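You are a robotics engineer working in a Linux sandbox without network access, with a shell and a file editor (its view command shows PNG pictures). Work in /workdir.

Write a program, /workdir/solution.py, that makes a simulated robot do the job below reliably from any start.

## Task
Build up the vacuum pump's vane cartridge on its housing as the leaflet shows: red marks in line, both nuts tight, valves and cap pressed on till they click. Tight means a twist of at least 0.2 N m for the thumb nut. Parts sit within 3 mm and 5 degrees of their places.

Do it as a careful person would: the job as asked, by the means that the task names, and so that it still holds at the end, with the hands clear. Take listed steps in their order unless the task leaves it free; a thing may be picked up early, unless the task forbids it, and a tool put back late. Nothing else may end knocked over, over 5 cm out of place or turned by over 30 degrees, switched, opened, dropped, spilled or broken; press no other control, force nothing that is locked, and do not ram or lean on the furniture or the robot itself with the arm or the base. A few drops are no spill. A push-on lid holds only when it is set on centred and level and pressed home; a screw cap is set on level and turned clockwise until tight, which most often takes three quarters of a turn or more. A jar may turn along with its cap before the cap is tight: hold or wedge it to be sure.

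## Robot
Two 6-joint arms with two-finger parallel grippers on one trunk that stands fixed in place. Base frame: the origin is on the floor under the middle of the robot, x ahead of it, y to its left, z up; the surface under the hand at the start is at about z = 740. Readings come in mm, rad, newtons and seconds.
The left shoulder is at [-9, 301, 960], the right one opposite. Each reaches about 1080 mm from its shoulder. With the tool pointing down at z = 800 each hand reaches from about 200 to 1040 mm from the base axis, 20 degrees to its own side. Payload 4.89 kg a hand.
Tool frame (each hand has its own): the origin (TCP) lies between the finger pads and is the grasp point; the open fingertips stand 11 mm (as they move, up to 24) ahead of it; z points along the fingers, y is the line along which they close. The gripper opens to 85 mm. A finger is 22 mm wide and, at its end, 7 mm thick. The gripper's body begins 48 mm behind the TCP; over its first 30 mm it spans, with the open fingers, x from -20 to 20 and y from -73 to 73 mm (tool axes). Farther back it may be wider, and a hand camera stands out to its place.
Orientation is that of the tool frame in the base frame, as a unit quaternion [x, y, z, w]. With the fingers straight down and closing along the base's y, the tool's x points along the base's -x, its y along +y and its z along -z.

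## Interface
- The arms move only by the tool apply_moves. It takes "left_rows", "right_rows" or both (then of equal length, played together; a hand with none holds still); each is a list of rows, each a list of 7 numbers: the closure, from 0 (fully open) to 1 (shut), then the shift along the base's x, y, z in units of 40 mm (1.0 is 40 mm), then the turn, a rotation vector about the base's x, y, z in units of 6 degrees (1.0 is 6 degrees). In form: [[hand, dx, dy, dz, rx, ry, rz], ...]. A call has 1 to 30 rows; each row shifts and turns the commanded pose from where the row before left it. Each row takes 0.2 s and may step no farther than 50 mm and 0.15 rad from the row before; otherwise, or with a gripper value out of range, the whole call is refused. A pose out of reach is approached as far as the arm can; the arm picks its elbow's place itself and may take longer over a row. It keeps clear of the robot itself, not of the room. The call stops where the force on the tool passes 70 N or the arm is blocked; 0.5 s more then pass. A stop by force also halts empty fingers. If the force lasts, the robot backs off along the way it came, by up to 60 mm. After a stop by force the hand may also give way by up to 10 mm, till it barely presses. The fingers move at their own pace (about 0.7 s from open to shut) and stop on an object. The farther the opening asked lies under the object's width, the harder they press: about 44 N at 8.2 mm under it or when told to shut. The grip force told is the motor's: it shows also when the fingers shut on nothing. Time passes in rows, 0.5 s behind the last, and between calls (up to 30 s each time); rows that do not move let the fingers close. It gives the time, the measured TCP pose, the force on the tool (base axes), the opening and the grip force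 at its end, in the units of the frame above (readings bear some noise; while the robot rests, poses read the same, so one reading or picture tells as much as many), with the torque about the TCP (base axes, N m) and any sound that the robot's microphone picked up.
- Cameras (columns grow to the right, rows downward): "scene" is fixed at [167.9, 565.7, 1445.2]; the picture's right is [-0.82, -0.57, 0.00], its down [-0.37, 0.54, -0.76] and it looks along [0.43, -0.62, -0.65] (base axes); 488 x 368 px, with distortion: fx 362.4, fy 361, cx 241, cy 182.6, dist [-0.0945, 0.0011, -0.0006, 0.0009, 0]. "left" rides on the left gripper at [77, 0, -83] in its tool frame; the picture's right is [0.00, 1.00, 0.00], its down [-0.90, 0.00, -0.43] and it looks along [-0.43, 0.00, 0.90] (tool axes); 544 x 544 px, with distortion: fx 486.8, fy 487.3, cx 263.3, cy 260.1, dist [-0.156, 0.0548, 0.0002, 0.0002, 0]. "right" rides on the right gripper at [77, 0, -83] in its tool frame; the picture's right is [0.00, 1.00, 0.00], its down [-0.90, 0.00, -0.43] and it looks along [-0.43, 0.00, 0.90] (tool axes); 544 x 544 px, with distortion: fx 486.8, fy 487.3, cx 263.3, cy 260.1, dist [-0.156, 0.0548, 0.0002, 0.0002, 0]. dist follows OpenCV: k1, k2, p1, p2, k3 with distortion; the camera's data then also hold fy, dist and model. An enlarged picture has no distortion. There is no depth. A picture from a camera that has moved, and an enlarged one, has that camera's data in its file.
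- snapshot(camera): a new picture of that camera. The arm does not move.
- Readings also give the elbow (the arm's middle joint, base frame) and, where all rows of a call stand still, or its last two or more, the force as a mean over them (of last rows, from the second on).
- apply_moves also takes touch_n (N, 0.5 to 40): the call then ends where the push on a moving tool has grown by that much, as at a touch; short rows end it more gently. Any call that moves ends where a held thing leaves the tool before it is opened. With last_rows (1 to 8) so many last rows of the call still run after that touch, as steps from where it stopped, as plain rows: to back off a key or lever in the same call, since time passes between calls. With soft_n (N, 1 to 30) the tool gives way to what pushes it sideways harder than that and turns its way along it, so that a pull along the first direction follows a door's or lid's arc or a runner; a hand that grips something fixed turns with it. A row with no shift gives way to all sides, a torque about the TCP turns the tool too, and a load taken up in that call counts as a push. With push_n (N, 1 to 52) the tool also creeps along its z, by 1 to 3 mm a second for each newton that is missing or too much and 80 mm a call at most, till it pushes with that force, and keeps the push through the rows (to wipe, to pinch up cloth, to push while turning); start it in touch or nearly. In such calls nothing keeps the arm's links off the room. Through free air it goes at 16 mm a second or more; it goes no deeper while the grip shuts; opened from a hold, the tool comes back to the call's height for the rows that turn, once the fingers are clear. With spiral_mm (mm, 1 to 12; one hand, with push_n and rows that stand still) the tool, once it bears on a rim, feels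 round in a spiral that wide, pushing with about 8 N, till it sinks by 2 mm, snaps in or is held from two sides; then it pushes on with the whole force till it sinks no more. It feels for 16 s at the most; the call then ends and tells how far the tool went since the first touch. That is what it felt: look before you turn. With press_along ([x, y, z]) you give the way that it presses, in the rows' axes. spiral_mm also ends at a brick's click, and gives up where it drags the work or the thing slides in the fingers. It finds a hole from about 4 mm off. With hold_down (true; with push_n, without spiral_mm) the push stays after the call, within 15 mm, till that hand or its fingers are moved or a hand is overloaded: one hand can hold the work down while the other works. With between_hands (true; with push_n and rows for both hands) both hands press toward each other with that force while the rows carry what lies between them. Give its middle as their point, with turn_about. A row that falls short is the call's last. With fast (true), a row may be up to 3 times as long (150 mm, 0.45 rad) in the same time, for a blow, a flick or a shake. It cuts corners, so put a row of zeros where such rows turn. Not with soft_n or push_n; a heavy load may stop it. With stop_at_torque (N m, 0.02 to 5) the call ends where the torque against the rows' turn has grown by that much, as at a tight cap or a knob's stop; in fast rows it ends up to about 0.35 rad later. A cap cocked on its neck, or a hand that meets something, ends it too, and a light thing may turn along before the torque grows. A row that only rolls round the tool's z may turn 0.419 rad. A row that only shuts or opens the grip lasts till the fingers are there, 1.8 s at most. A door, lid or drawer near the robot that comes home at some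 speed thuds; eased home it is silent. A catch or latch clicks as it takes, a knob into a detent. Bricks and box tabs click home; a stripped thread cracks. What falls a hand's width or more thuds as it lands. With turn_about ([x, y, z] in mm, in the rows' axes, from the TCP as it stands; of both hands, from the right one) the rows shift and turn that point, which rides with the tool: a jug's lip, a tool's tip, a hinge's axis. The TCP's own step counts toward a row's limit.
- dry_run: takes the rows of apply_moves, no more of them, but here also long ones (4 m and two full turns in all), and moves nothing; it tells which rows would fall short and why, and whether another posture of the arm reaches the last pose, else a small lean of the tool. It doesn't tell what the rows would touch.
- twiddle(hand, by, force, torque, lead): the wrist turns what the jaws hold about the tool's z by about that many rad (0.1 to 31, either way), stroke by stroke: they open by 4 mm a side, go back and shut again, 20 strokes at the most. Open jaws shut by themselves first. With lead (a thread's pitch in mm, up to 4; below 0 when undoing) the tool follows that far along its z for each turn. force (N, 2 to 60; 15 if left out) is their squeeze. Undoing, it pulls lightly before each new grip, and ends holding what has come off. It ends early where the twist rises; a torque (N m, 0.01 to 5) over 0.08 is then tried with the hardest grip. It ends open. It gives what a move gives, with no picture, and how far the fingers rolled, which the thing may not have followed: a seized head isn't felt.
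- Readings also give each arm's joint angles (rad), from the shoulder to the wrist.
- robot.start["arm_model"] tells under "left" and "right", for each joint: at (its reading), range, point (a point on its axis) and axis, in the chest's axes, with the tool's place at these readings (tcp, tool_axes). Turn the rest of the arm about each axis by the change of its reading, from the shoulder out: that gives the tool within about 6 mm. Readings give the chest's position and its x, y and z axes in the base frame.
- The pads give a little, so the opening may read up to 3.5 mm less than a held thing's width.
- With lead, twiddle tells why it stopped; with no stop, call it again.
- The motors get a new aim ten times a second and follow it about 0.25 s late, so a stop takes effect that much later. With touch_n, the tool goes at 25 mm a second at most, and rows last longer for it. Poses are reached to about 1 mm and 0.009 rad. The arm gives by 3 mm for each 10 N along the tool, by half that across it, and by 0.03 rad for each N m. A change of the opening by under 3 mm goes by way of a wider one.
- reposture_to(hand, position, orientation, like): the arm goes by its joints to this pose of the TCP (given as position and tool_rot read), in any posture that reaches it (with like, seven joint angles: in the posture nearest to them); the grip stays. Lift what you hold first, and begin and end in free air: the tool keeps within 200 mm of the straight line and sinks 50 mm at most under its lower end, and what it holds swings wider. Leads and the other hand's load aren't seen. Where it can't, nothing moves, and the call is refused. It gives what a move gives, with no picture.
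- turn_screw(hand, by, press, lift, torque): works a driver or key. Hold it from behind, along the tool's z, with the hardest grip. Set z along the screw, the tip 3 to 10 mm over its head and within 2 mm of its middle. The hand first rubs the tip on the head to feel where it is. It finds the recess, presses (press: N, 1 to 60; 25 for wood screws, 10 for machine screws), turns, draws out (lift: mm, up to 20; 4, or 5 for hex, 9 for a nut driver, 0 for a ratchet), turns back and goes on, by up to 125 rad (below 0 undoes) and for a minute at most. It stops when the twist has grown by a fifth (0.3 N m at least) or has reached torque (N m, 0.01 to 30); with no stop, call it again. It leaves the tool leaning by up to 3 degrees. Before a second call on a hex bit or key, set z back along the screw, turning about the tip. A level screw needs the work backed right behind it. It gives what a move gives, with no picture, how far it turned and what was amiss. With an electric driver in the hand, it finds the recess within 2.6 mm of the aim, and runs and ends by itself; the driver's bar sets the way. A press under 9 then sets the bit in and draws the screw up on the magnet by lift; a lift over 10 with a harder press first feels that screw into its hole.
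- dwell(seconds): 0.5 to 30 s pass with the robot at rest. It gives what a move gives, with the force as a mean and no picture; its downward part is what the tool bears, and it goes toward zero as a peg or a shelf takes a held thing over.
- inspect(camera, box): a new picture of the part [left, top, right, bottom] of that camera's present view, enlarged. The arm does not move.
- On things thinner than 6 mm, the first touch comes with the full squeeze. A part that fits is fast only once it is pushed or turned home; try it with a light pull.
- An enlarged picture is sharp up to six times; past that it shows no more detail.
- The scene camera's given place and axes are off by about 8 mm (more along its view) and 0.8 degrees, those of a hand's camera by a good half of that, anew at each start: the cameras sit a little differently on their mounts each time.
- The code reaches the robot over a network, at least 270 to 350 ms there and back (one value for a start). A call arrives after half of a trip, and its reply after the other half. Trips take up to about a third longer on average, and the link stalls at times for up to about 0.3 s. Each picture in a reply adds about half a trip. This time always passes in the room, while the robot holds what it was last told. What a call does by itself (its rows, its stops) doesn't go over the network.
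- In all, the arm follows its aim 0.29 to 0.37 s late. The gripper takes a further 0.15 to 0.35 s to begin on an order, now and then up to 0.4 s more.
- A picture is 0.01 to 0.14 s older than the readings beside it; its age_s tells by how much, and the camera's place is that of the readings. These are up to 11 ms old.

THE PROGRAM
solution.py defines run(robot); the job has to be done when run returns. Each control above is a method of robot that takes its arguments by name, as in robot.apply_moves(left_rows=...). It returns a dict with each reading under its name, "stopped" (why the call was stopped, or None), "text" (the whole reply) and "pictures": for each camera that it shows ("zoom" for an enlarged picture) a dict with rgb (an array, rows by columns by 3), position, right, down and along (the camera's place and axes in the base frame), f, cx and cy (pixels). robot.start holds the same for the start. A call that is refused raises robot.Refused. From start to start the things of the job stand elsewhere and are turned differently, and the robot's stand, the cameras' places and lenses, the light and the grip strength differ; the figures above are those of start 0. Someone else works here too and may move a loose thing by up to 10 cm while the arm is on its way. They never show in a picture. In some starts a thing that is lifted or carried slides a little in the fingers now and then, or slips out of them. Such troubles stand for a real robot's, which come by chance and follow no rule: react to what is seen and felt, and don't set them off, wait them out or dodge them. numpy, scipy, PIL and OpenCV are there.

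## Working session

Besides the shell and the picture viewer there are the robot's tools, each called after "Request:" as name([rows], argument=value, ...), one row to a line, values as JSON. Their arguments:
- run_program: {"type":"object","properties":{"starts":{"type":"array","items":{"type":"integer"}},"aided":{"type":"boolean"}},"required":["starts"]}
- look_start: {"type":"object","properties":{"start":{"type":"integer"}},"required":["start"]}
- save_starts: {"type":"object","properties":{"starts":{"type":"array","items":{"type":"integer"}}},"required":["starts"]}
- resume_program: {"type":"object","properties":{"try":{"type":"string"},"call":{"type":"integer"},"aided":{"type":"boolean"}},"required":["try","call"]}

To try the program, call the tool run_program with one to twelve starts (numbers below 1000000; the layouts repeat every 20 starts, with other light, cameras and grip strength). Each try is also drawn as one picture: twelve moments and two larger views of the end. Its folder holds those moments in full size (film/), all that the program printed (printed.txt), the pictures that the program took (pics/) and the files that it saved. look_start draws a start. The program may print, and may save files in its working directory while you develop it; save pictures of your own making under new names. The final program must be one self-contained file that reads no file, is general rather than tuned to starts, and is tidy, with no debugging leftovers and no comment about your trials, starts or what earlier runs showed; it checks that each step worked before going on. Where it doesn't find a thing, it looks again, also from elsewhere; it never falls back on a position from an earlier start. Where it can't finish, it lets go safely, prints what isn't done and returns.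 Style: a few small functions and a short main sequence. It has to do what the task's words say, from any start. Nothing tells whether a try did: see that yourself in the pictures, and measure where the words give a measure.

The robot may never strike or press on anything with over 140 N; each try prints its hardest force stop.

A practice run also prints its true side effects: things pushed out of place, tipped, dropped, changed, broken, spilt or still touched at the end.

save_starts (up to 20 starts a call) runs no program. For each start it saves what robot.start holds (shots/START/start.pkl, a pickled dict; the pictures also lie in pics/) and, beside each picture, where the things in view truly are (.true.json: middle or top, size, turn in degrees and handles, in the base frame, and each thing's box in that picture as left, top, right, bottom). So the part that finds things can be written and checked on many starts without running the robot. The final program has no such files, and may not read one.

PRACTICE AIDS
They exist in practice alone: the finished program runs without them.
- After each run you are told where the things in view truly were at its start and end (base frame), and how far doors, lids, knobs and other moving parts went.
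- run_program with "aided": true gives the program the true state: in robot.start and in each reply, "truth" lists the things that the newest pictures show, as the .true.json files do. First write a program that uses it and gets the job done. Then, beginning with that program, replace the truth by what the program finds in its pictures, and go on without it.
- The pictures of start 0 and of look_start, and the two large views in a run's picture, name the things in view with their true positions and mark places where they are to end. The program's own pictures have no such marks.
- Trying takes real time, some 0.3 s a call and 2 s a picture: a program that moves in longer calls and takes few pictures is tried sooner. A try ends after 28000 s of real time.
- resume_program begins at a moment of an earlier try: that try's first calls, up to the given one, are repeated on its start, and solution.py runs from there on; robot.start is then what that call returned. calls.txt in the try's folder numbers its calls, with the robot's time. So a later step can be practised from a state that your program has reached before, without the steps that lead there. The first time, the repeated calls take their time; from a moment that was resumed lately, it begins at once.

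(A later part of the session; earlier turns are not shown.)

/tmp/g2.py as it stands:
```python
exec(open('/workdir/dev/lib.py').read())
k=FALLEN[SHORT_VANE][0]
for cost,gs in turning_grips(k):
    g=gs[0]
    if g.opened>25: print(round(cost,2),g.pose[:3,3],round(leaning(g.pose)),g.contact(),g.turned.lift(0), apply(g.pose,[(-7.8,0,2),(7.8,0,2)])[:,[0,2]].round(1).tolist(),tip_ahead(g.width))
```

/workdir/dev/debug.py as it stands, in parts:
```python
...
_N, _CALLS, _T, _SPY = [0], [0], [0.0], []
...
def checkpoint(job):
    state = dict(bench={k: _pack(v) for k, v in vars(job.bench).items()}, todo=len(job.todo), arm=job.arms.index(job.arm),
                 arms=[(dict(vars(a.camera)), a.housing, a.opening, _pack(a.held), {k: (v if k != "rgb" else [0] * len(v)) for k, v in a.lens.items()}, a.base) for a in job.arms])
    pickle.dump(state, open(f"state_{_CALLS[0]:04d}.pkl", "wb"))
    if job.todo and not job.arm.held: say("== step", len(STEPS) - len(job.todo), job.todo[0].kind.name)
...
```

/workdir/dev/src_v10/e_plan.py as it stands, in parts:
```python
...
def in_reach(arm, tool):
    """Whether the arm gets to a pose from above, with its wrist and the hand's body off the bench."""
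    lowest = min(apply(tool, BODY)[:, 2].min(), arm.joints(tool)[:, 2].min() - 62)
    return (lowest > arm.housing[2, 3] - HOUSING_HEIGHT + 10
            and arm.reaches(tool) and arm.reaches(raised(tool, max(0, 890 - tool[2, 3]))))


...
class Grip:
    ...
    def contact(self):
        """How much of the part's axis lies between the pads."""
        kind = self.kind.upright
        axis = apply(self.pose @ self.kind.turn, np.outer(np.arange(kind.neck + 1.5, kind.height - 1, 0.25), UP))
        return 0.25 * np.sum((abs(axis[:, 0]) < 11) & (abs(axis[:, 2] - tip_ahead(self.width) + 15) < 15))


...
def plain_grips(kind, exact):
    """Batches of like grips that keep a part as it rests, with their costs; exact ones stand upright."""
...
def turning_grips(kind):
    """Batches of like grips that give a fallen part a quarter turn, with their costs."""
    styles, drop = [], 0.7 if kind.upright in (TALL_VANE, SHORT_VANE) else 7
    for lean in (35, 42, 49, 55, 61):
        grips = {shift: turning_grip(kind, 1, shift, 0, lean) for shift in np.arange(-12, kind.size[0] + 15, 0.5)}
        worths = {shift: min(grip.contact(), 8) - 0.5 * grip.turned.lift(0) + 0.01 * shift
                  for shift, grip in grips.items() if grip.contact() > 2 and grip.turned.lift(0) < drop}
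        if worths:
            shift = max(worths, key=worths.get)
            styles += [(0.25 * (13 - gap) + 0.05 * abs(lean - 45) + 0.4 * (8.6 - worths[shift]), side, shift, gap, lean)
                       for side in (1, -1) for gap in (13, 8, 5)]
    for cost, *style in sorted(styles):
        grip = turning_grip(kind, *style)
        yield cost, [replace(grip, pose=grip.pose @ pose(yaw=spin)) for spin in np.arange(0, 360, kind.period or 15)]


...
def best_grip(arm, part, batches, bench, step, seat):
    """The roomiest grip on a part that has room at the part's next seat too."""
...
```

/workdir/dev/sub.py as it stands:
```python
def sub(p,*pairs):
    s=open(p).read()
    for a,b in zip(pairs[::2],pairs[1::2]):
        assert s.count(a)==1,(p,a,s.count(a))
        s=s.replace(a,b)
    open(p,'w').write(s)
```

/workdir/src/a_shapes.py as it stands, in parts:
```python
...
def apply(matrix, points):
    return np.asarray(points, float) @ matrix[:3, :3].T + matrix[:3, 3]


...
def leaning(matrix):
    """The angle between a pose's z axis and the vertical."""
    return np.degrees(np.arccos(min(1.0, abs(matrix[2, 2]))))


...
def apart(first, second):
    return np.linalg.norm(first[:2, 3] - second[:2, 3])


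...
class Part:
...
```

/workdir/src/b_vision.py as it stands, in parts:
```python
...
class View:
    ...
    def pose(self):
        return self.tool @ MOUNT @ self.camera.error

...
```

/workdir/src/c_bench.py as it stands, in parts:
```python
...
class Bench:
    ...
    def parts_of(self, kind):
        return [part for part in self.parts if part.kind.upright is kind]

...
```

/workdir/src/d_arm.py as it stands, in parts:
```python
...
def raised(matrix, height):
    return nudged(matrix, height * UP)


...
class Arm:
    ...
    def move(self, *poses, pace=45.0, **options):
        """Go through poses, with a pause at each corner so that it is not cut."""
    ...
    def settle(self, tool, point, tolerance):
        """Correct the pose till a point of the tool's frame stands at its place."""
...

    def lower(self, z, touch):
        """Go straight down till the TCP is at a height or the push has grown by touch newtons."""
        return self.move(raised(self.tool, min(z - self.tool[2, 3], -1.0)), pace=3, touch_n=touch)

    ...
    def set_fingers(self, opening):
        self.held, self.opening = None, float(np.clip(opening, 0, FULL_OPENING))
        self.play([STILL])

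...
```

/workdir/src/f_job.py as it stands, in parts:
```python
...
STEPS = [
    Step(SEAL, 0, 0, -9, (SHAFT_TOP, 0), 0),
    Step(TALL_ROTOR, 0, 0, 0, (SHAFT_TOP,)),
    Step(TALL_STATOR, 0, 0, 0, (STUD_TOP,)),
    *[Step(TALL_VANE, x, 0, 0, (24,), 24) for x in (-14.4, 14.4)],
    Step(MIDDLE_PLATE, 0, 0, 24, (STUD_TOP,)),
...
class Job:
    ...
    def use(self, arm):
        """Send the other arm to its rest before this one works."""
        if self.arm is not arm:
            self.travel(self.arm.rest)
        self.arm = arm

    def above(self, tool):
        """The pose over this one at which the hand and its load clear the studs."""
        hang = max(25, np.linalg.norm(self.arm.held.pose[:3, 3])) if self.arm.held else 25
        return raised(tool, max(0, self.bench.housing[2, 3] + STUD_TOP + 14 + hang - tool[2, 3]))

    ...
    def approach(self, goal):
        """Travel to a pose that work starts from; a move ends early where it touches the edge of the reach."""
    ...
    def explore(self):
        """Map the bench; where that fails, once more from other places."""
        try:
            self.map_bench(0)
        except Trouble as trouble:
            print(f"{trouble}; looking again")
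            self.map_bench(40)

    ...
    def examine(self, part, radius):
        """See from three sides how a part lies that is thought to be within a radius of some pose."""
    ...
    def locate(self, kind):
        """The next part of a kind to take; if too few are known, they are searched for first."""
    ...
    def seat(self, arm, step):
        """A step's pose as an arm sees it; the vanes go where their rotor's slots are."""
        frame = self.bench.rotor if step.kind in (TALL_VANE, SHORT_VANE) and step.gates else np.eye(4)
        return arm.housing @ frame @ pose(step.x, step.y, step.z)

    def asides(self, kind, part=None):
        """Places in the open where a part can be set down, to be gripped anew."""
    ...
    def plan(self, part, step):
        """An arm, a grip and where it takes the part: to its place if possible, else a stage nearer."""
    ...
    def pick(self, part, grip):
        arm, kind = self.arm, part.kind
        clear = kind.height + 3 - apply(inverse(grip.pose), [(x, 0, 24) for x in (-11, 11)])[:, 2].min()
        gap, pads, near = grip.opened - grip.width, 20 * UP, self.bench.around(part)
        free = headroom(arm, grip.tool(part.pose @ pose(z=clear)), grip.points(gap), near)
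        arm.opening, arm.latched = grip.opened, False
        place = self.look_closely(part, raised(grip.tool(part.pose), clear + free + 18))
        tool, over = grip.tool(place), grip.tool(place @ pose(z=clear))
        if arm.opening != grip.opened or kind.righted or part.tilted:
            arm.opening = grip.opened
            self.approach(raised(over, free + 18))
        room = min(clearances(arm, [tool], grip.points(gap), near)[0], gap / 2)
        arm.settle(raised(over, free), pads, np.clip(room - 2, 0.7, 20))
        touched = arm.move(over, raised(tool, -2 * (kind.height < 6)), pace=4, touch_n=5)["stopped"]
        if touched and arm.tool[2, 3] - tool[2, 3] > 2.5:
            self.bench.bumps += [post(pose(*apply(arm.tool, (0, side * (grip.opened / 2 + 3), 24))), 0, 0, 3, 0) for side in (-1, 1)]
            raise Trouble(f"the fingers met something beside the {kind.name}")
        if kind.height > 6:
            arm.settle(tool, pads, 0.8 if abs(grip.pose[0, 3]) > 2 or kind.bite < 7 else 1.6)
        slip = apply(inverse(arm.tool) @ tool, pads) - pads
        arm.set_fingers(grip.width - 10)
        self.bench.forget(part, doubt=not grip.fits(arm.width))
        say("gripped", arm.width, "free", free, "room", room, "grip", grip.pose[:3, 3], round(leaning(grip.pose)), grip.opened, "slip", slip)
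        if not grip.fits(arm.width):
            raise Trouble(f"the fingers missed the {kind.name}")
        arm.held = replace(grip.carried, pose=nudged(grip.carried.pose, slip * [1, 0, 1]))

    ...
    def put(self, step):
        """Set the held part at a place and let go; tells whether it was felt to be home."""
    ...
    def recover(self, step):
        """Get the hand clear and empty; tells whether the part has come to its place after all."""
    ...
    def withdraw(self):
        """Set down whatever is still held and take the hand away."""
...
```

Request:
resume_program(try="024_start231", call=292)

```text
start 231: the program ran to its end; ended at 689 s after 24 calls; force stops 0; side effects: none; picture: runs/026_start231/film.png
truly, at the start (base frame, mm): shaft seal middle [538.0, -449.0, 744.0], turned 35.0 degrees; tall rotor middle [796.0, -46.0, 752.0], turned -93.0 degrees; tall stator middle [479.0, -192.0, 752.0], turned -85.0 degrees; tall vane middle [728.0, -256.0, 764.0], turned -90.0 degrees; tall vane middle [728.0, -292.0, 764.0], turned -90.0 degrees; short rotor middle [713.0, 25.0, 748.0], turned -94.0 degrees; short stator middle [539.0, 70.0, 748.0], turned -170.0 degrees; short vane middle [643.0, -43.0, 748.0], turned -37.0 degrees; short vane middle [854.0, -367.0, 748.0], turned 140.0 degrees; middle plate middle [621.0, 195.0, 745.0], turned 120.0 degrees; end cover middle [614.0, -144.0, 749.0], turned 169.0 degrees; dowel pin middle [764.0, -274.0, 794.0], turned -90.0 degrees; spacer collar middle [779.0, -189.0, 745.0], turned -149.0 degrees; dowel pin middle [764.0, -346.0, 794.0], turned -90.0 degrees; spacer collar middle [697.0, -360.0, 745.0], turned -148.0 degrees; thumb nut middle [740.0, -479.0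, 747.0], turned -150.0 degrees
truly, at the end (base frame, mm): tall rotor middle [716.0, -110.0, 792.0], turned -90.0 degrees; tall stator middle [716.0, -110.0, 792.0], turned -91.0 degrees; tall vane middle [717.0, -124.0, 792.0], turned -90.0 degrees; short rotor middle [716.0, -110.0, 822.0], turned -91.0 degrees; short stator middle [716.0, -110.0, 822.0], turned -90.0 degrees; short vane middle [717.0, -95.0, 822.0], turned -90.0 degrees; short vane middle [619.0, -100.0, 742.0], turned -98.0 degrees; middle plate middle [716.0, -110.0, 809.0], turned -91.0 degrees; end cover middle [614.0, -144.0, 749.0], turned 169.0 degrees; dowel pin middle [764.0, -274.0, 794.0], turned -90.0 degrees; spacer collar middle [779.0, -189.0, 745.0], turned -149.0 degrees; dowel pin middle [764.0, -346.0, 794.0], turned -90.0 degrees; spacer collar middle [697.0, -360.0, 745.0], turned -148.0 degrees; thumb nut middle [740.0, -479.0, 747.0], turned -150.0 degrees; exhaust valve middle [580.0, -206.0, 746.0], turned 51.0 degrees; thumb nut middle [500.0, -375.0, 747.0], turned 167.0 degrees
start [604.2, -75.1, 762.7] [0.1, 0.3, 0.9]
pinch [603.9, -74.7, 762.8] 2.3 [-0.3, -0.5, 0.7] stopped in row 7 (left hand): the held thing left  None
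lift [604.8, -75.3, 841.1] 2.3 [-0.2, 0.0, 0.5]  None
shake [602.8, -76.4, 842.8] 2.3 [-0.6, 0.9, 0.1]  None
down [602.8, -75.7, 766.6] 2.3 [-0.2, -0.2, -1.3]  None
touch [603.0, -75.7, 762.6] 2.3 [0.7, 0.8, 0.8] stopped in row 2 (left hand): the force on the too None
open [603.0, -75.6, 762.6] 25.2 [0.5, -0.4, -0.4]  None
up [602.6, -74.9, 770.9] 25.2 [-0.8, 0.7, 0.1]  None
touch [602.5, -75.1, 762.6] 25.8 [-0.7, 0.5, 1.4] stopped in row 3 (left hand): the force on the too None
pinch [603.0, -76.2, 762.6] 1.4 [0.3, -1.9, 4.4]  None
lift [604.6, -76.9, 839.5] 2.0 [0.5, 0.7, 0.2]  None
shake [602.3, -76.4, 838.4] 2.0 [0.0, -0.4, 0.1]  None
down [603.7, -74.9, 763.7] 2.0 [-0.3, -0.5, 0.3]  None
touch [603.3, -75.0, 762.7] 2.0 [0.3, -0.2, 0.7] stopped in row 2 (left hand): the force on the too None
open [603.3, -74.9, 762.7] 25.7 [0.3, 0.8, -0.1]  None
up [603.5, -75.0, 770.5] 25.7 [-0.3, -0.2, -0.5]  None
touch [603.9, -74.9, 762.6] 25.7 [-1.2, 0.4, 3.8]  None
pinch [603.0, -74.9, 762.7] 2.5 [-1.2, 0.9, 4.6]  None
lift [603.2, -72.5, 841.3] 1.9 [-0.7, -0.4, -0.5]  None
shake [605.1, -75.3, 839.6] 1.9 [0.1, -0.6, -0.3]  None
down [604.9, -74.5, 763.7] 1.9 [-0.2, -0.4, 0.1]  None
touch [605.3, -74.7, 762.7] 1.9 [0.3, -1.0, 1.2] stopped in row 2 (left hand): the force on the too None
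open [605.3, -74.7, 762.7] 24.9 [-0.1, 0.8, -0.2]  None
up [605.1, -74.6, 771.1] 24.9 [0.4, 0.4, -0.8]  None
touch [604.3, -75.8, 762.7] 24.9 [0.4, -0.6, 5.2]  None
```

```bash
cd /workdir && export OMP_NUM_THREADS=1 OPENBLAS_NUM_THREADS=1 && python3 - <<'EOF'
exec(open('dev/sub.py').read())
sub('src/e_plan.py',
'''        """How much of the part's axis lies between the pads."""
        kind = self.kind.upright
        axis = apply(self.pose @ self.kind.turn, np.outer(np.arange(kind.neck + 1.5, kind.height - 1, 0.25), UP))
''',
'''        """How much of the part's axis, short of its bevelled ends, lies between the pads."""
        kind = self.kind.upright
        heights = np.arange(kind.neck + 1.5, kind.height - (1 if kind.round else 2), 0.25)
        axis = apply(self.pose @ self.kind.turn, np.outer(heights, UP))
''',
'''0.7 if kind.upright in (TALL_VANE, SHORT_VANE) else 7''','''7 if kind.round else 1.4''')
sub('src/f_job.py',
'''            arm.settle(tool, pads, 0.8 if abs(grip.pose[0, 3]) > 2 or kind.bite < 7 else 1.6)
''',
'''            arm.settle(tool, pads, 0.8 if abs(grip.pose[0, 3]) > 2 or kind.bite < 7 else 1.6)
        elif grip.turned and not kind.round:
            arm.settle_on_ground(tool)
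''')
sub('src/d_arm.py',
'''    def lower(self, z, touch):''',
'''    def settle_on_ground(self, tool):
        """Set the fingertips down anew till they touch at their place."""
        for _ in range(4):
            if apart(self.tool, tool) > 0.7:
                self.move(raised(tool, 3.5), raised(tool, -2), pace=4, touch_n=5)

    def lower(self, z, touch):''')
EOF
python3 /tmp/g2.py
cat > dev/flat.py <<'EOF'

# ---- dev only: lay a short vane flat again and again, and stand it up
_RESULTS = []
def _run(robot):
    job = Job(robot); job.explore(); checkpoint(job)
    rng = np.random.default_rng(int(robot.start["left_position"][0] * 10))
    step = STEPS[8]; job.bench.upset.add(SHORT_VANE); job.combed.add(SHORT_VANE)
    near = lambda: min(job.bench.parts_of(SHORT_VANE), key=lambda p: apart(p.pose, job.arm.tool))
    _locate = job.locate
    part = max(job.bench.parts_of(SHORT_VANE), key=lambda p: p.score - abs(p.pose[0, 3] - 550) / 500)
    job.bench.parts = [p for p in job.bench.parts if p.kind is not SHORT_VANE or p is part]
    job.todo = [s for s in job.todo if s.kind is not SHORT_VANE or s is step]
    while _T[0] < 1000:
        try:
            part = job.examine(job.locate(SHORT_VANE), 8)
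            if part is None: continue
            if part.kind is SHORT_VANE and not part.tilted:
                _RESULTS.append("up")
                for goal, arm in product(job.asides(SHORT_VANE, part), job.arms):
                    if grip := best_grip(arm, part, plain_grips(SHORT_VANE, True), job.bench, goal, job.seat(arm, goal)): break
                job.use(arm); job.pick(part, grip)
                goal = replace(goal, x=goal.x + rng.uniform(-25, 25), y=goal.y + rng.uniform(-25, 25))
                for _ in range(30):
                    place = job.seat(arm, goal) @ pose(z=4, yaw=rng.uniform(0, 360), roll=17)
                    if in_reach(arm, arm.held.tool(place)): break
                tool = arm.held.tool(place)
                job.approach(job.above(tool)); arm.move(raised(tool, 15)); arm.move(tool, pace=4, touch_n=5); arm.set_fingers(40)
                arm.move(job.above(arm.tool)); job.site = place
                job.examine(Part(SHORT_VANE, pose(*place[:2, 3], job.bench.z)), 20)
            else:
                arm, grip, goal = job.plan(part, step)
                tag = f"h{part.kind.height:.0f}{'turn' if grip and grip.turned else 'plain'}{leaning(grip.pose) if grip else -1:.0f}"
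                _RESULTS.append(tag)
                if not grip: break
                job.use(arm); job.site = part.pose; job.pick(part, grip); job.put(goal)
        except Trouble as t:
            print(t); _RESULTS.append("LOST" if "left" in str(t) else "MISS" if "missed" in str(t) else "OTHER"); job.recover(step)
    job.withdraw()
_outer = run
def run(robot):
    _outer(robot); print("RESULTS", " ".join(_RESULTS))
EOF
./build.sh; cat dev/flat.py >> solution.py; python3 -c "exec(open('solution.py').read())"
```

```text
2.82 [ 9.89 -0.   26.82] 61 4.0 0.8313846851464846 [[4.4, 32.7], [11.9, 19.0]] 24.196869479998647
2.82 [-9.89  0.   26.82] 61 4.0 0.831384685146481 [[-4.4, 32.7], [-11.9, 19.0]] 24.196869479998647
3.11 [ 8.77  0.   27.9 ] 55 2.75 1.3079161315920864 [[2.7, 33.1], [11.6, 20.4]] 24.196869479998647
3.11 [-8.77  0.   27.9 ] 55 2.75 1.3079161315921006 [[-2.7, 33.1], [-11.6, 20.4]] 24.196869479998647
```

Request:
run_program(starts=[600,601,602,603,604,605,606,607], aided=true)

```text
start 600: the program ran to its end; ended at 1040 s after 413 calls; force stops 0; side effects: none; picture: runs/027_start600/film.png
truly, at the start (base frame, mm): shaft seal middle [790.0, -171.0, 744.0], turned 15.0 degrees; tall rotor middle [780.0, -56.0, 752.0], turned -8.0 degrees; tall stator middle [534.0, 112.0, 752.0], turned -99.0 degrees; tall vane middle [728.0, -206.0, 764.0], turned -90.0 degrees; tall vane middle [728.0, -242.0, 764.0], turned -90.0 degrees; short rotor middle [660.0, 210.0, 748.0], turned -47.0 degrees; short stator middle [565.0, 302.0, 748.0], turned -32.0 degrees; short vane middle [629.0, -102.0, 748.0], turned -17.0 degrees; short vane middle [653.0, -1.0, 748.0], turned 47.0 degrees; middle plate middle [658.0, 77.0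, 745.0], turned 112.0 degrees; end cover middle [544.0, -347.0, 749.0], turned 80.0 degrees; dowel pin middle [764.0, -224.0, 794.0], turned -90.0 degrees; spacer collar middle [575.0, -249.0, 745.0], turned -172.0 degrees; dowel pin middle [764.0, -296.0, 794.0], turned -90.0 degrees; spacer collar middle [508.0, -437.0, 745.0], turned 32.0 degrees; thumb nut middle [501.0, -75.0, 747.0], turned -77.0 degrees
truly, at the end (base frame, mm): shaft seal middle [790.0, -171.0, 744.0], turned 15.0 degrees; tall rotor middle [780.0, -56.0, 752.0], turned -8.0 degrees; tall stator middle [534.0, 112.0, 752.0], turned -99.0 degrees; tall vane middle [728.0, -206.0, 764.0], turned -90.0 degrees; short rotor middle [660.0, 210.0, 748.0], turned -47.0 degrees; short stator middle [565.0, 302.0, 748.0], turned -32.0 degrees; short vane middle [595.0, -60.0, 748.0], turned 110.0 degrees; short vane middle [434.0, -15.0, 742.0], turned 78.0 degrees; middle plate middle [658.0, 77.0, 745.0], turned 112.0 degrees; end cover middle [544.0, -347.0, 749.0], turned 80.0 degrees; spacer collar middle [575.0, -249.0, 745.0], turned -172.0 degrees; dowel pin middle [764.0, -296.0, 794.0], turned -90.0 degrees; spacer collar middle [508.0, -437.0, 745.0], turned 32.0 degrees; exhaust valve middle [620.0, -433.0, 746.0], turned -43.0 degrees; thumb nut middle [770.0, -391.0, 747.0], turned 99.0 degrees; exhaust valve middle [512.0, -146.0, 746.0], turned 54.0 degrees
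........................................................................................................................................................................................................................................................................................................................................................................................................................................................................................................................................................................................................................................................................................................................................................................................................................................................................................................................................................................................................................................................................................................................................................................................................................................................................................................................................................................................................................................................................................................................................................................................................................................................................................................................................................................................................................................................................................................................................................................................................................................................................................................................................................................................................................................................................................................................................................................................................................................................................
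RESULTS up h4turn61 up h4turn55 MISS h4turn55 up h4turn55 up h4turn55 up h4turn61 MISS up h4turn55 up h4turn61 up h4turn61

start 601: the program ran to its end; ended at 1047 s after 404 calls; force stops 0; side effects: none; picture: runs/027_start601/film.png
truly, at the start (base frame, mm): shaft seal middle [511.0, 52.0, 744.0], turned -141.0 degrees; tall rotor middle [698.0, 191.0, 752.0], turned -34.0 degrees; tall stator middle [625.0, 95.0, 752.0], turned 154.0 degrees; tall vane middle [728.0, -206.0, 764.0], turned -90.0 degrees; tall vane middle [728.0, -242.0, 764.0], turned -90.0 degrees; short rotor middle [716.0, 271.0, 748.0], turned -143.0 degrees; short stator middle [600.0, 207.0, 748.0], turned 88.0 degrees; short vane middle [649.0, -221.0, 748.0], turned 38.0 degrees; short vane middle [711.0, -121.0, 760.0], turned 88.0 degrees; middle plate middle [746.0, 74.0, 745.0], turned 77.0 degrees; end cover middle [597.0, -81.0, 749.0], turned -57.0 degrees; dowel pin middle [764.0, -224.0, 794.0], turned -90.0 degrees; spacer collar middle [495.0, 147.0, 745.0], turned 174.0 degrees; dowel pin middle [764.0, -296.0, 794.0], turned -90.0 degrees; spacer collar middle [802.0, -131.0, 745.0], turned -57.0 degrees; thumb nut middle [585.0, -356.0, 747.0], turned -56.0 degrees
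truly, at the end (base frame, mm): shaft seal middle [511.0, 52.0, 744.0], turned -141.0 degrees; tall rotor middle [698.0, 191.0, 752.0], turned -34.0 degrees; tall stator middle [625.0, 95.0, 752.0], turned 154.0 degrees; tall vane middle [728.0, -206.0, 764.0], turned -90.0 degrees; tall vane middle [728.0, -242.0, 764.0], turned -90.0 degrees; short rotor middle [716.0, 271.0, 748.0], turned -143.0 degrees; short stator middle [600.0, 207.0, 748.0], turned 88.0 degrees; short vane middle [629.0, -197.0, 742.0], turned -83.0 degrees; middle plate middle [746.0, 74.0, 745.0], turned 77.0 degrees; end cover middle [597.0, -81.0, 749.0], turned -57.0 degrees; dowel pin middle [764.0, -224.0, 794.0], turned -90.0 degrees; spacer collar middle [495.0, 147.0, 745.0], turned 174.0 degrees; dowel pin middle [764.0, -296.0, 794.0], turned -90.0 degrees; spacer collar middle [802.0, -131.0, 745.0], turned -57.0 degrees; thumb nut middle [585.0, -356.0, 747.0], turned -56.0 degrees; exhaust valve middle [638.0, 6.0, 746.0], turned 118.0 degrees
..................................................................................................................................................................................................................................................................................................................................................................................................................................................................................................................................................................................................................................................................................................................................................................................................................................................................................................................................................................................................................................................................................................................................................................................................................................................................................................................................................................................................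.............................................................................................................................................................................................................................................................................................................................................................................................................................................................................................................................................................................................................................................................................................................................................................................................................................................................................................................................................................................................................................................................................
RESULTS up h4turn61 up h4turn61 up h4turn61 up h4turn61 up h4plain0 h4turn55 up h4turn55 up h4turn55 up h4turn55 up

start 602: the program ran to its end; ended at 1013 s after 394 calls; force stops 0; side effects: none; picture: runs/027_start602/film.png
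truly, at the start (base frame, mm): shaft seal middle [635.0, -330.0, 744.0], turned -177.0 degrees; tall rotor middle [634.0, -138.0, 752.0], turned 124.0 degrees; tall stator middle [454.0, 95.0, 752.0], turned -83.0 degrees; tall vane middle [728.0, -206.0, 764.0], turned -90.0 degrees; tall vane middle [728.0, -242.0, 764.0], turned -90.0 degrees; short rotor middle [855.0, 257.0, 748.0], turned -50.0 degrees; short stator middle [740.0, 84.0, 748.0], turned -91.0 degrees; short vane middle [653.0, 64.0, 748.0], turned 81.0 degrees; short vane middle [605.0, -23.0, 748.0], turned -131.0 degrees; middle plate middle [629.0, 232.0, 745.0], turned 0.0 degrees; end cover middle [469.0, -216.0, 749.0], turned -52.0 degrees; dowel pin middle [764.0, -224.0, 794.0], turned -90.0 degrees; spacer collar middle [639.0, 77.0, 745.0], turned -7.0 degrees; dowel pin middle [764.0, -296.0, 794.0], turned -90.0 degrees; spacer collar middle [575.0, -174.0, 745.0], turned 142.0 degrees; thumb nut middle [426.0, -22.0, 747.0], turned 149.0 degrees
truly, at the end (base frame, mm): shaft seal middle [635.0, -330.0, 744.0], turned -177.0 degrees; tall rotor middle [634.0, -138.0, 752.0], turned 124.0 degrees; tall stator middle [456.0, 94.0, 752.0], turned -83.0 degrees; tall vane middle [728.0, -206.0, 764.0], turned -90.0 degrees; tall vane middle [728.0, -242.0, 764.0], turned -90.0 degrees; short rotor middle [855.0, 257.0, 748.0], turned -50.0 degrees; short stator middle [740.0, 84.0, 748.0], turned -91.0 degrees; short vane middle [470.0, -143.0, 742.0], turned 116.0 degrees; short vane middle [616.0, -59.0, 742.0], turned 37.0 degrees; middle plate middle [629.0, 232.0, 745.0], turned 0.0 degrees; end cover middle [469.0, -216.0, 749.0], turned -52.0 degrees; dowel pin middle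 [764.0, -224.0, 794.0], turned -90.0 degrees; spacer collar middle [639.0, 77.0, 745.0], turned -7.0 degrees; dowel pin middle [764.0, -296.0, 794.0], turned -90.0 degrees; spacer collar middle [575.0, -174.0, 745.0], turned 142.0 degrees; thumb nut middle [426.0, -22.0, 747.0], turned 149.0 degrees
..................................................................................................................................................................................................................................................................................................................................................................................................................................................................................................................................................................................................................................................................................................................................................................................................................................................................................................................................................................................................................................................................................................................................................................................................................................................................................................................................................................................................................................................................................................................................................................................................................................................................................................................................................................................................................................................................................................................................................................................................................................................................................................................................................................................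......................................................................................................................................................................................................................................................................................
RESULTS up h4turn55 MISS up h4turn55 up h4turn61 up h4turn61 up h4plain0 MISS h4turn55 h4turn61 up h4turn55 up h4turn55 up

start 603: the program ran to its end; ended at 1016 s after 389 calls; force stops 0; side effects: none; picture: runs/027_start603/film.png
truly, at the start (base frame, mm): shaft seal middle [802.0, -173.0, 744.0], turned 113.0 degrees; tall rotor middle [553.0, 241.0, 752.0], turned 148.0 degrees; tall stator middle [606.0, 116.0, 752.0], turned -117.0 degrees; tall vane middle [728.0, -206.0, 764.0], turned -90.0 degrees; tall vane middle [728.0, -242.0, 764.0], turned -90.0 degrees; short rotor middle [418.0, 7.0, 748.0], turned 120.0 degrees; short stator middle [684.0, 261.0, 748.0], turned -80.0 degrees; short vane middle [609.0, 33.0, 748.0], turned 173.0 degrees; short vane middle [618.0, -385.0, 748.0], turned -127.0 degrees; middle plate middle [732.0, 139.0, 745.0], turned -83.0 degrees; end cover middle [539.0, -259.0, 749.0], turned 90.0 degrees; dowel pin middle [764.0, -224.0, 794.0], turned -90.0 degrees; spacer collar middle [567.0, -29.0, 745.0], turned -11.0 degrees; dowel pin middle [764.0, -296.0, 794.0], turned -90.0 degrees; spacer collar middle [516.0, -127.0, 745.0], turned -140.0 degrees; thumb nut middle [800.0, -17.0, 747.0], turned -38.0 degrees
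truly, at the end (base frame, mm): shaft seal middle [802.0, -173.0, 744.0], turned 113.0 degrees; tall rotor middle [553.0, 241.0, 752.0], turned 148.0 degrees; tall stator middle [606.0, 116.0, 752.0], turned -117.0 degrees; tall vane middle [728.0, -206.0, 764.0], turned -90.0 degrees; short rotor middle [418.0, 7.0, 748.0], turned 120.0 degrees; short stator middle [684.0, 261.0, 748.0], turned -80.0 degrees; short vane middle [475.0, 91.0, 742.0], turned 0.0 degrees; short vane middle [618.0, -385.0, 748.0], turned -127.0 degrees; middle plate middle [732.0, 139.0, 745.0], turned -83.0 degrees; end cover middle [539.0, -259.0, 749.0], turned 90.0 degrees; dowel pin middle [764.0, -296.0, 794.0], turned -90.0 degrees; spacer collar middle [516.0, -127.0, 745.0], turned -140.0 degrees; thumb nut middle [800.0, -17.0, 747.0], turned -38.0 degrees; exhaust valve middle [777.0, -77.0, 746.0], turned -58.0 degrees; thumb nut middle [636.0, -192.0, 747.0], turned -125.0 degrees; exhaust valve middle [376.0, -206.0, 746.0], turned 100.0 degrees
.............................................................................................................................................................................................................................................................................................................................................................................................................................................................................................................................................................................................................................................................................................................................................................................................................................................................................................................................................................................................................................................................................................................................................................................................................................................................................................................................................................................................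................................................................................................................................................................................................................................................................................................................................................................................................................................................................................................................................................................................................................................................................................................................................................................................................................................................................................................................................................................................................................................................................................
RESULTS up h4turn55 up h4turn55 up h4turn61 up h4turn61 up h4turn55 up h4turn55 up h4turn61 MISS h4turn61 up h4plain0

start 604: the program ran to its end; ended at 767 s after 301 calls; force stops 0; side effects: none; picture: runs/027_start604/film.png
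truly, at the start (base frame, mm): shaft seal middle [606.0, -104.0, 744.0], turned -81.0 degrees; tall rotor middle [726.0, 73.0, 752.0], turned -25.0 degrees; tall stator middle [972.0, 263.0, 752.0], turned 142.0 degrees; tall vane middle [828.0, -206.0, 764.0], turned -90.0 degrees; tall vane middle [828.0, -242.0, 764.0], turned -90.0 degrees; short rotor middle [772.0, 167.0, 748.0], turned -142.0 degrees; short stator middle [578.0, 75.0, 748.0], turned -176.0 degrees; short vane middle [765.0, -126.0, 748.0], turned 140.0 degrees; short vane middle [667.0, -4.0, 748.0], turned -62.0 degrees; middle plate middle [769.0, -201.0, 745.0], turned 87.0 degrees; end cover middle [533.0, -332.0, 749.0], turned -126.0 degrees; dowel pin middle [864.0, -224.0, 794.0], turned -90.0 degrees; spacer collar middle [756.0, -355.0, 745.0], turned 11.0 degrees; dowel pin middle [864.0, -296.0, 794.0], turned -90.0 degrees; spacer collar middle [781.0, -458.0, 745.0], turned -30.0 degrees; thumb nut middle [898.0, -180.0, 747.0], turned 150.0 degrees
truly, at the end (base frame, mm): 
.......................................................................................................................................................................................................................................................................................................................................................................................................................................................................................................................................................................................................................................................................................................................................................................................................................................................................................................................................................................................................................................................................................................................................................................................................................................................................................................................................................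...........................................................................................................................................................................................................................................................................................................................................................................................................................................................................................................................................................................................................................................................................................................................................................................................................................................................................................................................................................................................................................................................................................................................................
RESULTS up h4turn61 up h4turn55 up h4turn61 up h4turn61 up h4turn55 up LOST h4plain0 h4turn61 up

start 605: the program ran to its end; ended at 108 s after 56 calls; force stops 0; side effects: none; picture: runs/027_start605/film.png
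truly, at the start (base frame, mm): shaft seal middle [625.0, -279.0, 744.0], turned 165.0 degrees; tall rotor middle [519.0, 7.0, 752.0], turned -121.0 degrees; tall stator middle [631.0, 125.0, 752.0], turned -7.0 degrees; tall vane middle [728.0, -206.0, 764.0], turned -90.0 degrees; tall vane middle [728.0, -242.0, 764.0], turned -90.0 degrees; short rotor middle [612.0, -72.0, 748.0], turned 9.0 degrees; short stator middle [440.0, -101.0, 748.0], turned -138.0 degrees; short vane middle [603.0, -442.0, 748.0], turned -41.0 degrees; short vane middle [490.0, -384.0, 748.0], turned -5.0 degrees; middle plate middle [745.0, 113.0, 745.0], turned -75.0 degrees; end cover middle [546.0, -163.0, 749.0], turned 96.0 degrees; dowel pin middle [764.0, -224.0, 794.0], turned -90.0 degrees; spacer collar middle [577.0, -11.0, 745.0], turned -177.0 degrees; dowel pin middle [764.0, -296.0, 794.0], turned -90.0 degrees; spacer collar middle [617.0, -209.0, 745.0], turned 32.0 degrees; thumb nut middle [917.0, -351.0, 747.0], turned -124.0 degrees
truly, at the end (base frame, mm): shaft seal middle [625.0, -279.0, 744.0], turned 165.0 degrees; tall rotor middle [519.0, 7.0, 752.0], turned -121.0 degrees; tall stator middle [631.0, 125.0, 752.0], turned -7.0 degrees; tall vane middle [728.0, -206.0, 764.0], turned -90.0 degrees; tall vane middle [728.0, -242.0, 764.0], turned -90.0 degrees; short rotor middle [612.0, -72.0, 748.0], turned 9.0 degrees; short stator middle [440.0, -101.0, 748.0], turned -138.0 degrees; short vane middle [603.0, -442.0, 748.0], turned -41.0 degrees; short vane middle [490.0, -384.0, 748.0], turned -5.0 degrees; middle plate middle [745.0, 113.0, 745.0], turned -75.0 degrees; end cover middle [546.0, -163.0, 749.0], turned 96.0 degrees; dowel pin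 middle [764.0, -224.0, 794.0], turned -90.0 degrees; spacer collar middle [577.0, -11.0, 745.0], turned -177.0 degrees; dowel pin middle [764.0, -296.0, 794.0], turned -90.0 degrees; spacer collar middle [617.0, -209.0, 745.0], turned 32.0 degrees; thumb nut middle [917.0, -351.0, 747.0], turned -124.0 degrees
.......................................................................................................................................................................................................................................................................................................................................................................................................................................................................................................................................................................................................................................................................................................................................................................................................................................................................................................................................................................................................................................................................................................................................................................................................................................................................................................................................................................................................................................................................................................................................................................................................................................................................................................................................................................................................................................................................................................................................................................................................................................................................................................................................................................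.................................................................................................................................................................................................................................................................................................................................................................................................................
RESULTS up

start 606: the program ran to its end; ended at 1027 s after 407 calls; force stops 0; side effects: none; picture: runs/027_start606/film.png
truly, at the start (base frame, mm): shaft seal middle [662.0, -268.0, 744.0], turned 11.0 degrees; tall rotor middle [806.0, 231.0, 752.0], turned -76.0 degrees; tall stator middle [498.0, 202.0, 752.0], turned 66.0 degrees; tall vane middle [728.0, -206.0, 764.0], turned -90.0 degrees; tall vane middle [728.0, -242.0, 764.0], turned -90.0 degrees; short rotor middle [623.0, -6.0, 748.0], turned 110.0 degrees; short stator middle [736.0, 308.0, 748.0], turned 8.0 degrees; short vane middle [792.0, -10.0, 748.0], turned 79.0 degrees; short vane middle [556.0, -74.0, 748.0], turned -109.0 degrees; middle plate middle [638.0, 153.0, 745.0], turned 121.0 degrees; end cover middle [502.0, 47.0, 749.0], turned -162.0 degrees; dowel pin middle [764.0, -224.0, 794.0], turned -90.0 degrees; spacer collar middle [583.0, -247.0, 745.0], turned -106.0 degrees; dowel pin middle [764.0, -296.0, 794.0], turned -90.0 degrees; spacer collar middle [582.0, -154.0, 745.0], turned 104.0 degrees; thumb nut middle [605.0, -287.0, 747.0], turned 95.0 degrees
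truly, at the end (base frame, mm): shaft seal middle [662.0, -268.0, 744.0], turned 11.0 degrees; tall rotor middle [806.0, 231.0, 752.0], turned -76.0 degrees; tall stator middle [498.0, 202.0, 752.0], turned 66.0 degrees; tall vane middle [728.0, -206.0, 764.0], turned -90.0 degrees; tall vane middle [728.0, -242.0, 764.0], turned -90.0 degrees; short rotor middle [623.0, -6.0, 748.0], turned 110.0 degrees; short stator middle [736.0, 308.0, 748.0], turned 8.0 degrees; short vane middle [792.0, -10.0, 748.0], turned 79.0 degrees; short vane middle [552.0, -74.0, 748.0], turned -140.0 degrees; middle plate middle [638.0, 153.0, 745.0], turned 121.0 degrees; end cover middle [502.0, 47.0, 749.0], turned -162.0 degrees; dowel pin middle [764.0, -224.0, 794.0], turned -90.0 degrees; spacer collar middle [583.0, -247.0, 745.0], turned -106.0 degrees; dowel pin middle [764.0, -296.0, 794.0], turned -90.0 degrees; spacer collar middle [582.0, -154.0, 745.0], turned 104.0 degrees; thumb nut middle [605.0, -287.0, 747.0], turned 95.0 degrees
....................................................................................................................................................................................................................................................................................................................................................................................................................................................................................................................................................................................................................................................................................................................................................................................................................................................................................................................................................................................................................................................................................................................................................................................................................................................................................................................................................................................................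...................................................................................................................................................................................................................................................................................................................................................................................................................................................................................................................................................................................................................................................................................................................................................................................................................................................................................................................................................................................................................................................................
RESULTS up h4turn55 up h4turn61 up h4turn61 up h4turn61 up h4turn55 up h4turn55 up h4turn55 up h4turn55 h12turn61 h12turn42

start 607: the program ran to its end; ended at 1034 s after 428 calls; force stops 0; side effects: none; picture: runs/027_start607/film.png
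truly, at the start (base frame, mm): shaft seal middle [494.0, -38.0, 744.0], turned 122.0 degrees; tall rotor middle [475.0, -147.0, 752.0], turned -75.0 degrees; tall stator middle [602.0, -171.0, 752.0], turned -133.0 degrees; tall vane middle [728.0, -306.0, 764.0], turned -90.0 degrees; tall vane middle [728.0, -342.0, 764.0], turned -90.0 degrees; short rotor middle [843.0, 100.0, 748.0], turned 99.0 degrees; short stator middle [668.0, 6.0, 748.0], turned -108.0 degrees; short vane middle [489.0, -295.0, 748.0], turned 12.0 degrees; short vane middle [813.0, -292.0, 748.0], turned 158.0 degrees; middle plate middle [683.0, 158.0, 745.0], turned 48.0 degrees; end cover middle [465.0, -368.0, 749.0], turned 174.0 degrees; dowel pin middle [764.0, -324.0, 794.0], turned -90.0 degrees; spacer collar middle [786.0, -452.0, 745.0], turned 35.0 degrees; dowel pin middle [764.0, -396.0, 794.0], turned -90.0 degrees; spacer collar middle [754.0, -84.0, 745.0], turned 149.0 degrees; thumb nut middle [729.0, -585.0, 747.0], turned 169.0 degrees
truly, at the end (base frame, mm): shaft seal middle [494.0, -38.0, 744.0], turned 122.0 degrees; tall rotor middle [475.0, -147.0, 752.0], turned -75.0 degrees; tall stator middle [602.0, -171.0, 752.0], turned -133.0 degrees; tall vane middle [728.0, -342.0, 764.0], turned -90.0 degrees; short rotor middle [843.0, 100.0, 748.0], turned 99.0 degrees; short stator middle [668.0, 6.0, 748.0], turned -108.0 degrees; short vane middle [610.0, -315.0, 742.0], turned -4.0 degrees; middle plate middle [683.0, 158.0, 745.0], turned 48.0 degrees; end cover middle [465.0, -368.0, 749.0], turned 174.0 degrees; dowel pin middle [764.0, -324.0, 794.0], turned -90.0 degrees; spacer collar middle [786.0, -452.0, 745.0], turned 35.0 degrees; dowel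 pin middle [764.0, -396.0, 794.0], turned -90.0 degrees; spacer collar middle [754.0, -84.0, 745.0], turned 149.0 degrees; thumb nut middle [729.0, -585.0, 747.0], turned 169.0 degrees; exhaust valve middle [807.0, -132.0, 746.0], turned 154.0 degrees; thumb nut middle [687.0, -440.0, 747.0], turned -50.0 degrees
....................................................................................................................................................................................................................................................................................................................................................................................................................................................................................................................................................................................................................................................................................................................................................................................................................................................................................................................................................................................................................................................................................................................................................................................................................................................................................................................................................................................................................................................................................................................................................................................................................................................................................................................................................................................................................................................................................................................................................................................................................................................................................................................................................................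....................................................................................................................................................................................................................
RESULTS up h4turn55 up h4turn61 h4turn61 h4turn61 h4turn61 h4turn61 h4turn61 h4turn61 h4turn61 h4turn61 h4turn61 h4turn61 h4turn61 h4turn61 h4turn61 h4turn61 h4turn61 h4turn61 h4turn61 h4turn61 h4turn61
```

```bash
cd /workdir && grep -v 'postures\|colour' runs/027_start607/printed.txt | sed -n 18,40p | cut -c1-190; echo; for s in 600 602 603; do grep -v 'postures\|colour' runs/027_start$s/printed.txt | grep -B3 -A3 missed | cut -c1-190; done; tail -12 runs/027_start605/printed.txt | cut -c1-150;  grep -v 'postures\|colour' runs/027_start604/printed.txt | tail -16 | cut -c1-170
```

```text
c129 296s lowered 0.69 
c137 314s examined short vane [ 614.12 -315.76  739.29] 8 3.90 [ 613.52 -315.84  741.22] 0 1.10 [e137] T:[([614.0, -316.0, 742.0], 90), ([813.0, -292.0, 748.0], 0)]
c143 333s gripped 12.80 free 0 room 4.74 grip [-9.89  0.   26.82] 61 25.50 slip [-0.47 -0.15 -0.39] 
c144 334s lowered 0.72 
c152 351s examined short vane [ 613.58 -315.97  739.3 ] 8 3.90 [ 613.16 -315.78  741.22] 0 1.09 [e152] T:[([614.0, -316.0, 742.0], 90), ([813.0, -292.0, 748.0], 0)]
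c158 370s gripped 12.80 free 0 room 5.06 grip [-9.89  0.   26.82] 61 25.50 slip [-0.2  -0.29  0.27] 
c159 372s lowered 1.52 
c167 389s examined short vane [ 613.49 -315.82  739.24] 8 3.90 [ 612.88 -316.09  741.22] 0 1.09 [e167] T:[([613.0, -316.0, 742.0], 90), ([813.0, -292.0, 748.0], 0)]
c173 408s gripped 12.70 free 0 room 5.03 grip [-9.89  0.   26.82] 61 25.50 slip [-0.1  -0.71  0.21] 
c174 409s lowered 1.41 
c182 426s examined short vane [ 613.65 -316.23  739.28] 8 3.90 [ 613.44 -316.19  741.22] 0 1.06 [e182] T:[([613.0, -316.0, 742.0], 90), ([813.0, -292.0, 748.0], 0)]
c187 443s gripped 12.70 free 0 room 4.60 grip [-9.89  0.   26.82] 61 25.50 slip [-0.01 -0.4   0.12] 
c188 445s lowered 1.43 
c196 462s examined short vane [ 613.71 -316.16  739.24] 8 3.90 [ 613.66 -316.39  741.22] 0 1.09 [e196] T:[([614.0, -317.0, 742.0], 90), ([813.0, -292.0, 748.0], 0)]
c204 484s gripped 12.70 free 0 room 4.81 grip [-9.89  0.   26.82] 61 25.50 slip [-0.43  0.08 -0.44] 
c205 486s lowered 0.67 
c213 503s examined short vane [ 613.71 -316.55  739.32] 8 3.90 [ 613.94 -316.45  741.22] 0 1.04 [e213] T:[([614.0, -317.0, 742.0], 90), ([813.0, -292.0, 748.0], 0)]
c218 520s gripped 12.80 free 0 room 4.62 grip [-9.89  0.   26.82] 61 25.50 slip [-0.6   0.25 -0.05] 
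c219 521s lowered 0.90 
c227 538s examined short vane [ 613.78 -316.43  739.26] 8 3.90 [ 613.63 -316.54  741.22] 0 1.09 [e227] T:[([614.0, -317.0, 742.0], 90), ([813.0, -292.0, 748.0], 0)]
c233 557s gripped 12.90 free 0 room 5.03 grip [-9.89  0.   26.82] 61 25.50 slip [-0.27 -0.51 -0.05] 
c234 558s lowered 1.13 
c242 575s examined short vane [ 614.19 -316.57  739.3 ] 8 3.90 [ 614.21 -316.79  741.22] 0 1.09 [e242] T:[([615.0, -317.0, 742.0], 90), ([813.0, -292.0, 748.0], 0)]

c112 250s examined short vane [584.16 -39.55 746.8 ] 20 3.90 [579.07 -38.3  740.95] 0 1.08 [e112] T:[([579.0, -38.0, 742.0], 90), ([653.0, -1.0, 748.0], 0)]
c118 268s examined short vane [579.07 -38.3  740.95] 8 3.90 [579.05 -38.78 740.95] 0 1.07 [e118] T:[([579.0, -38.0, 742.0], 90), ([653.0, -1.0, 748.0], 0)]
c124 285s gripped 2.00 free 0 room 6.00 grip [-8.77  0.   27.9 ] 55 25.50 slip [-0.37 -0.14  0.33] 
the fingers missed the short vane
c124 285s recover [561.5 -35.4 762.8] 2.00 
c129 297s search short vane [((6.25, 1.95, 0.5, 15.6), array([643., -52., 739.]), 0.49), ((6.25, 1.95, 0.5, 15.6), array([652.,  -1., 739.]), 0.48)] [[644.0, -52.0, 744.0], [655.0, -1.0, 744
c135 310s examined short vane [643.11 -52.41 746.8 ] 8 3.90 [646.83 -51.75 740.95] 0 1.05 [e135] T:[([647.0, -52.0, 742.0], 90), ([653.0, -1.0, 748.0], 0)]
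--
c269 663s examined short vane [431.33 -14.07 746.8 ] 20 3.90 [433.68 -15.46 740.95] 0 1.07 [e269] T:[([596.0, -61.0, 748.0], 0), ([434.0, -15.0, 742.0], 90)]
c275 680s examined short vane [433.68 -15.46 740.95] 8 3.90 [433.79 -15.43 740.95] 0 1.09 [e275] T:[([596.0, -61.0, 748.0], 0), ([434.0, -15.0, 742.0], 90)]
c286 702s gripped 1.40 free 0 room 6.00 grip [-9.89  0.   26.82] 61 25.50 slip [-33.72  -3.4   20.  ] 
the fingers missed the short vane
c286 702s recover [413.6 -14.8 799.8] 1.40 
c295 725s examined short vane [595.95 -59.79 746.8 ] 8 15.60 [595.8 -60.8 746.8] 0 1.07 [e295] T:[([596.0, -61.0, 748.0], 0), ([434.0, -15.0, 742.0], 90)]
c297 732s look short vane 15.60 right [595.8 -60.8 739. ] [0.01 0.55 0.  ] 0.87 [v7]
c77 159s examined short vane [607.29 -29.91 741.93] 8 3.90 [607.28 -29.65 741.93] 0 1.12 [e77] T:[([653.0, 64.0, 748.0], 0), ([607.0, -30.0, 742.0], 90)]
c83 181s   ! apply_moves stopped in row 2 (left hand): the arm was blocked (forearm on something outside); the commanded pose is now th [] 
c84 183s gripped 1.70 free 0 room 4.01 grip [-8.77  0.   27.9 ] 55 25.50 slip [-12.87  -0.29   8.91] 
the fingers missed the short vane
c84 183s recover [589.6 -30.9 778.4] 1.70 
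c90 199s search short vane [((6.25, 1.95, 0.5, 15.6), array([653.,  63., 740.]), 0.77)] [[605.0, -30.0, 745.0], [464.0, 43.0, 745.0]] [v2] T:[([653.0, 64.0, 748.0], 0), ([607.0, -30.0, 742.0
c96 212s examined short vane [652.95  63.17 747.78] 8 15.60 [653.24  63.44 747.78] 0 1.08 [e96] T:[([653.0, 64.0, 748.0], 0), ([607.0, -30.0, 742.0], 90)]
--
c233 574s examined short vane [529.93 -91.5  747.78] 20 3.90 [538.07 -89.74 741.93] 0 1.07 [e233] T:[([538.0, -90.0, 742.0], 90), ([607.0, -30.0, 742.0], 90)]
c239 592s examined short vane [538.07 -89.74 741.93] 8 3.90 [537.94 -89.73 741.93] 0 1.11 [e239] T:[([538.0, -90.0, 742.0], 90), ([607.0, -30.0, 742.0], 90)]
c243 604s gripped 1.60 free 0 room 6.00 grip [ 0.  -0.  24.5] 0 25.50 slip [-0.33  0.09 -0.67] 
the fingers missed the short vane
c243 604s recover [537.5 -90.  764. ] 1.60 
c247 611s search short vane [((6.25, 1.95, 0.5, 15.6), array([604., -32., 740.]), 0.57)] [[605.0, -31.0, 745.0], [469.0, -143.0, 745.0]] [v7] T:[([470.0, -143.0, 742.0], 90), ([607.0, -30.0,
c253 625s examined short vane [604.14 -31.92 747.78] 8 3.90 [607.28 -29.71 741.93] 0 1.09 [e253] T:[([470.0, -143.0, 742.0], 90), ([607.0, -30.0, 742.0], 90)]
c311 799s examined short vane [ 573.1  -124.93  747.69] 20 3.90 [ 570.86 -120.19  741.84] 0 1.10 [e311] T:[([571.0, -120.0, 742.0], 90)]
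c317 817s examined short vane [ 570.86 -120.19  741.84] 8 3.90 [ 570.99 -120.19  741.84] 0 1.13 [e317] T:[([571.0, -120.0, 742.0], 90)]
c321 831s gripped 2.80 free 0 room 6.00 grip [-9.89  0.   26.82] 61 25.50 slip [ 0.25  0.49 -0.46] 
the fingers missed the short vane
c321 831s recover [ 568.3 -102.   761.2] 2.80 
c325 840s search short vane [] [[529.0, -86.0, 745.0]] [v8] T:[([531.0, -86.0, 742.0], 90)]
c332 854s examined short vane [529.55 -85.61 744.89] 11.12 3.90 [531.12 -85.5  741.84] 0 1.11 [e332] T:[([531.0, -86.0, 742.0], 90)]
    try: _run(_Spy(robot))
         ~~~~^^^^^^^^^^^^^
  File "solution.py", line 2093, in _run
    job.use(arm); job.pick(part, grip)
                  ~~~~~~~~^^^^^^^^^^^^
  File "solution.py", line 1752, in pick
    clear = kind.height + 3 - apply(inverse(grip.pose), [(x, 0, 24) for x in (-11, 11)])[:, 2].min()
                                            ^^^^^^^^^
AttributeError: 'NoneType' object has no attribute 'pose'
c56 108s cpu 14.02 
......................................................................................................................................................
RESULTS up
c292 742s lowered 0.05 
c300 759s examined short vane [ 591.05 -194.55  747.26] 8 15.60 [ 591.04 -194.6   747.26] 0 1.04 [e300] T:[([765.0, -126.0, 748.0], 0), ([591.0, -194.0, 748.0], 180)]
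Traceback (most recent call last):
  File "solution.py", line 2068, in run
    try: _run(_Spy(robot))
         ~~~~^^^^^^^^^^^^^
  File "solution.py", line 2093, in _run
    job.use(arm); job.pick(part, grip)
                  ~~~~~~~~^^^^^^^^^^^^
  File "solution.py", line 1752, in pick
    clear = kind.height + 3 - apply(inverse(grip.pose), [(x, 0, 24) for x in (-11, 11)])[:, 2].min()
                                            ^^^^^^^^^
AttributeError: 'NoneType' object has no attribute 'pose'
c301 766s cpu 75.11 
..........................................................................................................................................................................
RESULTS up h4turn61 up h4turn55 up h4turn61 up h4turn61 up h4turn55 up LOST h4plain0 h4turn61 up
```

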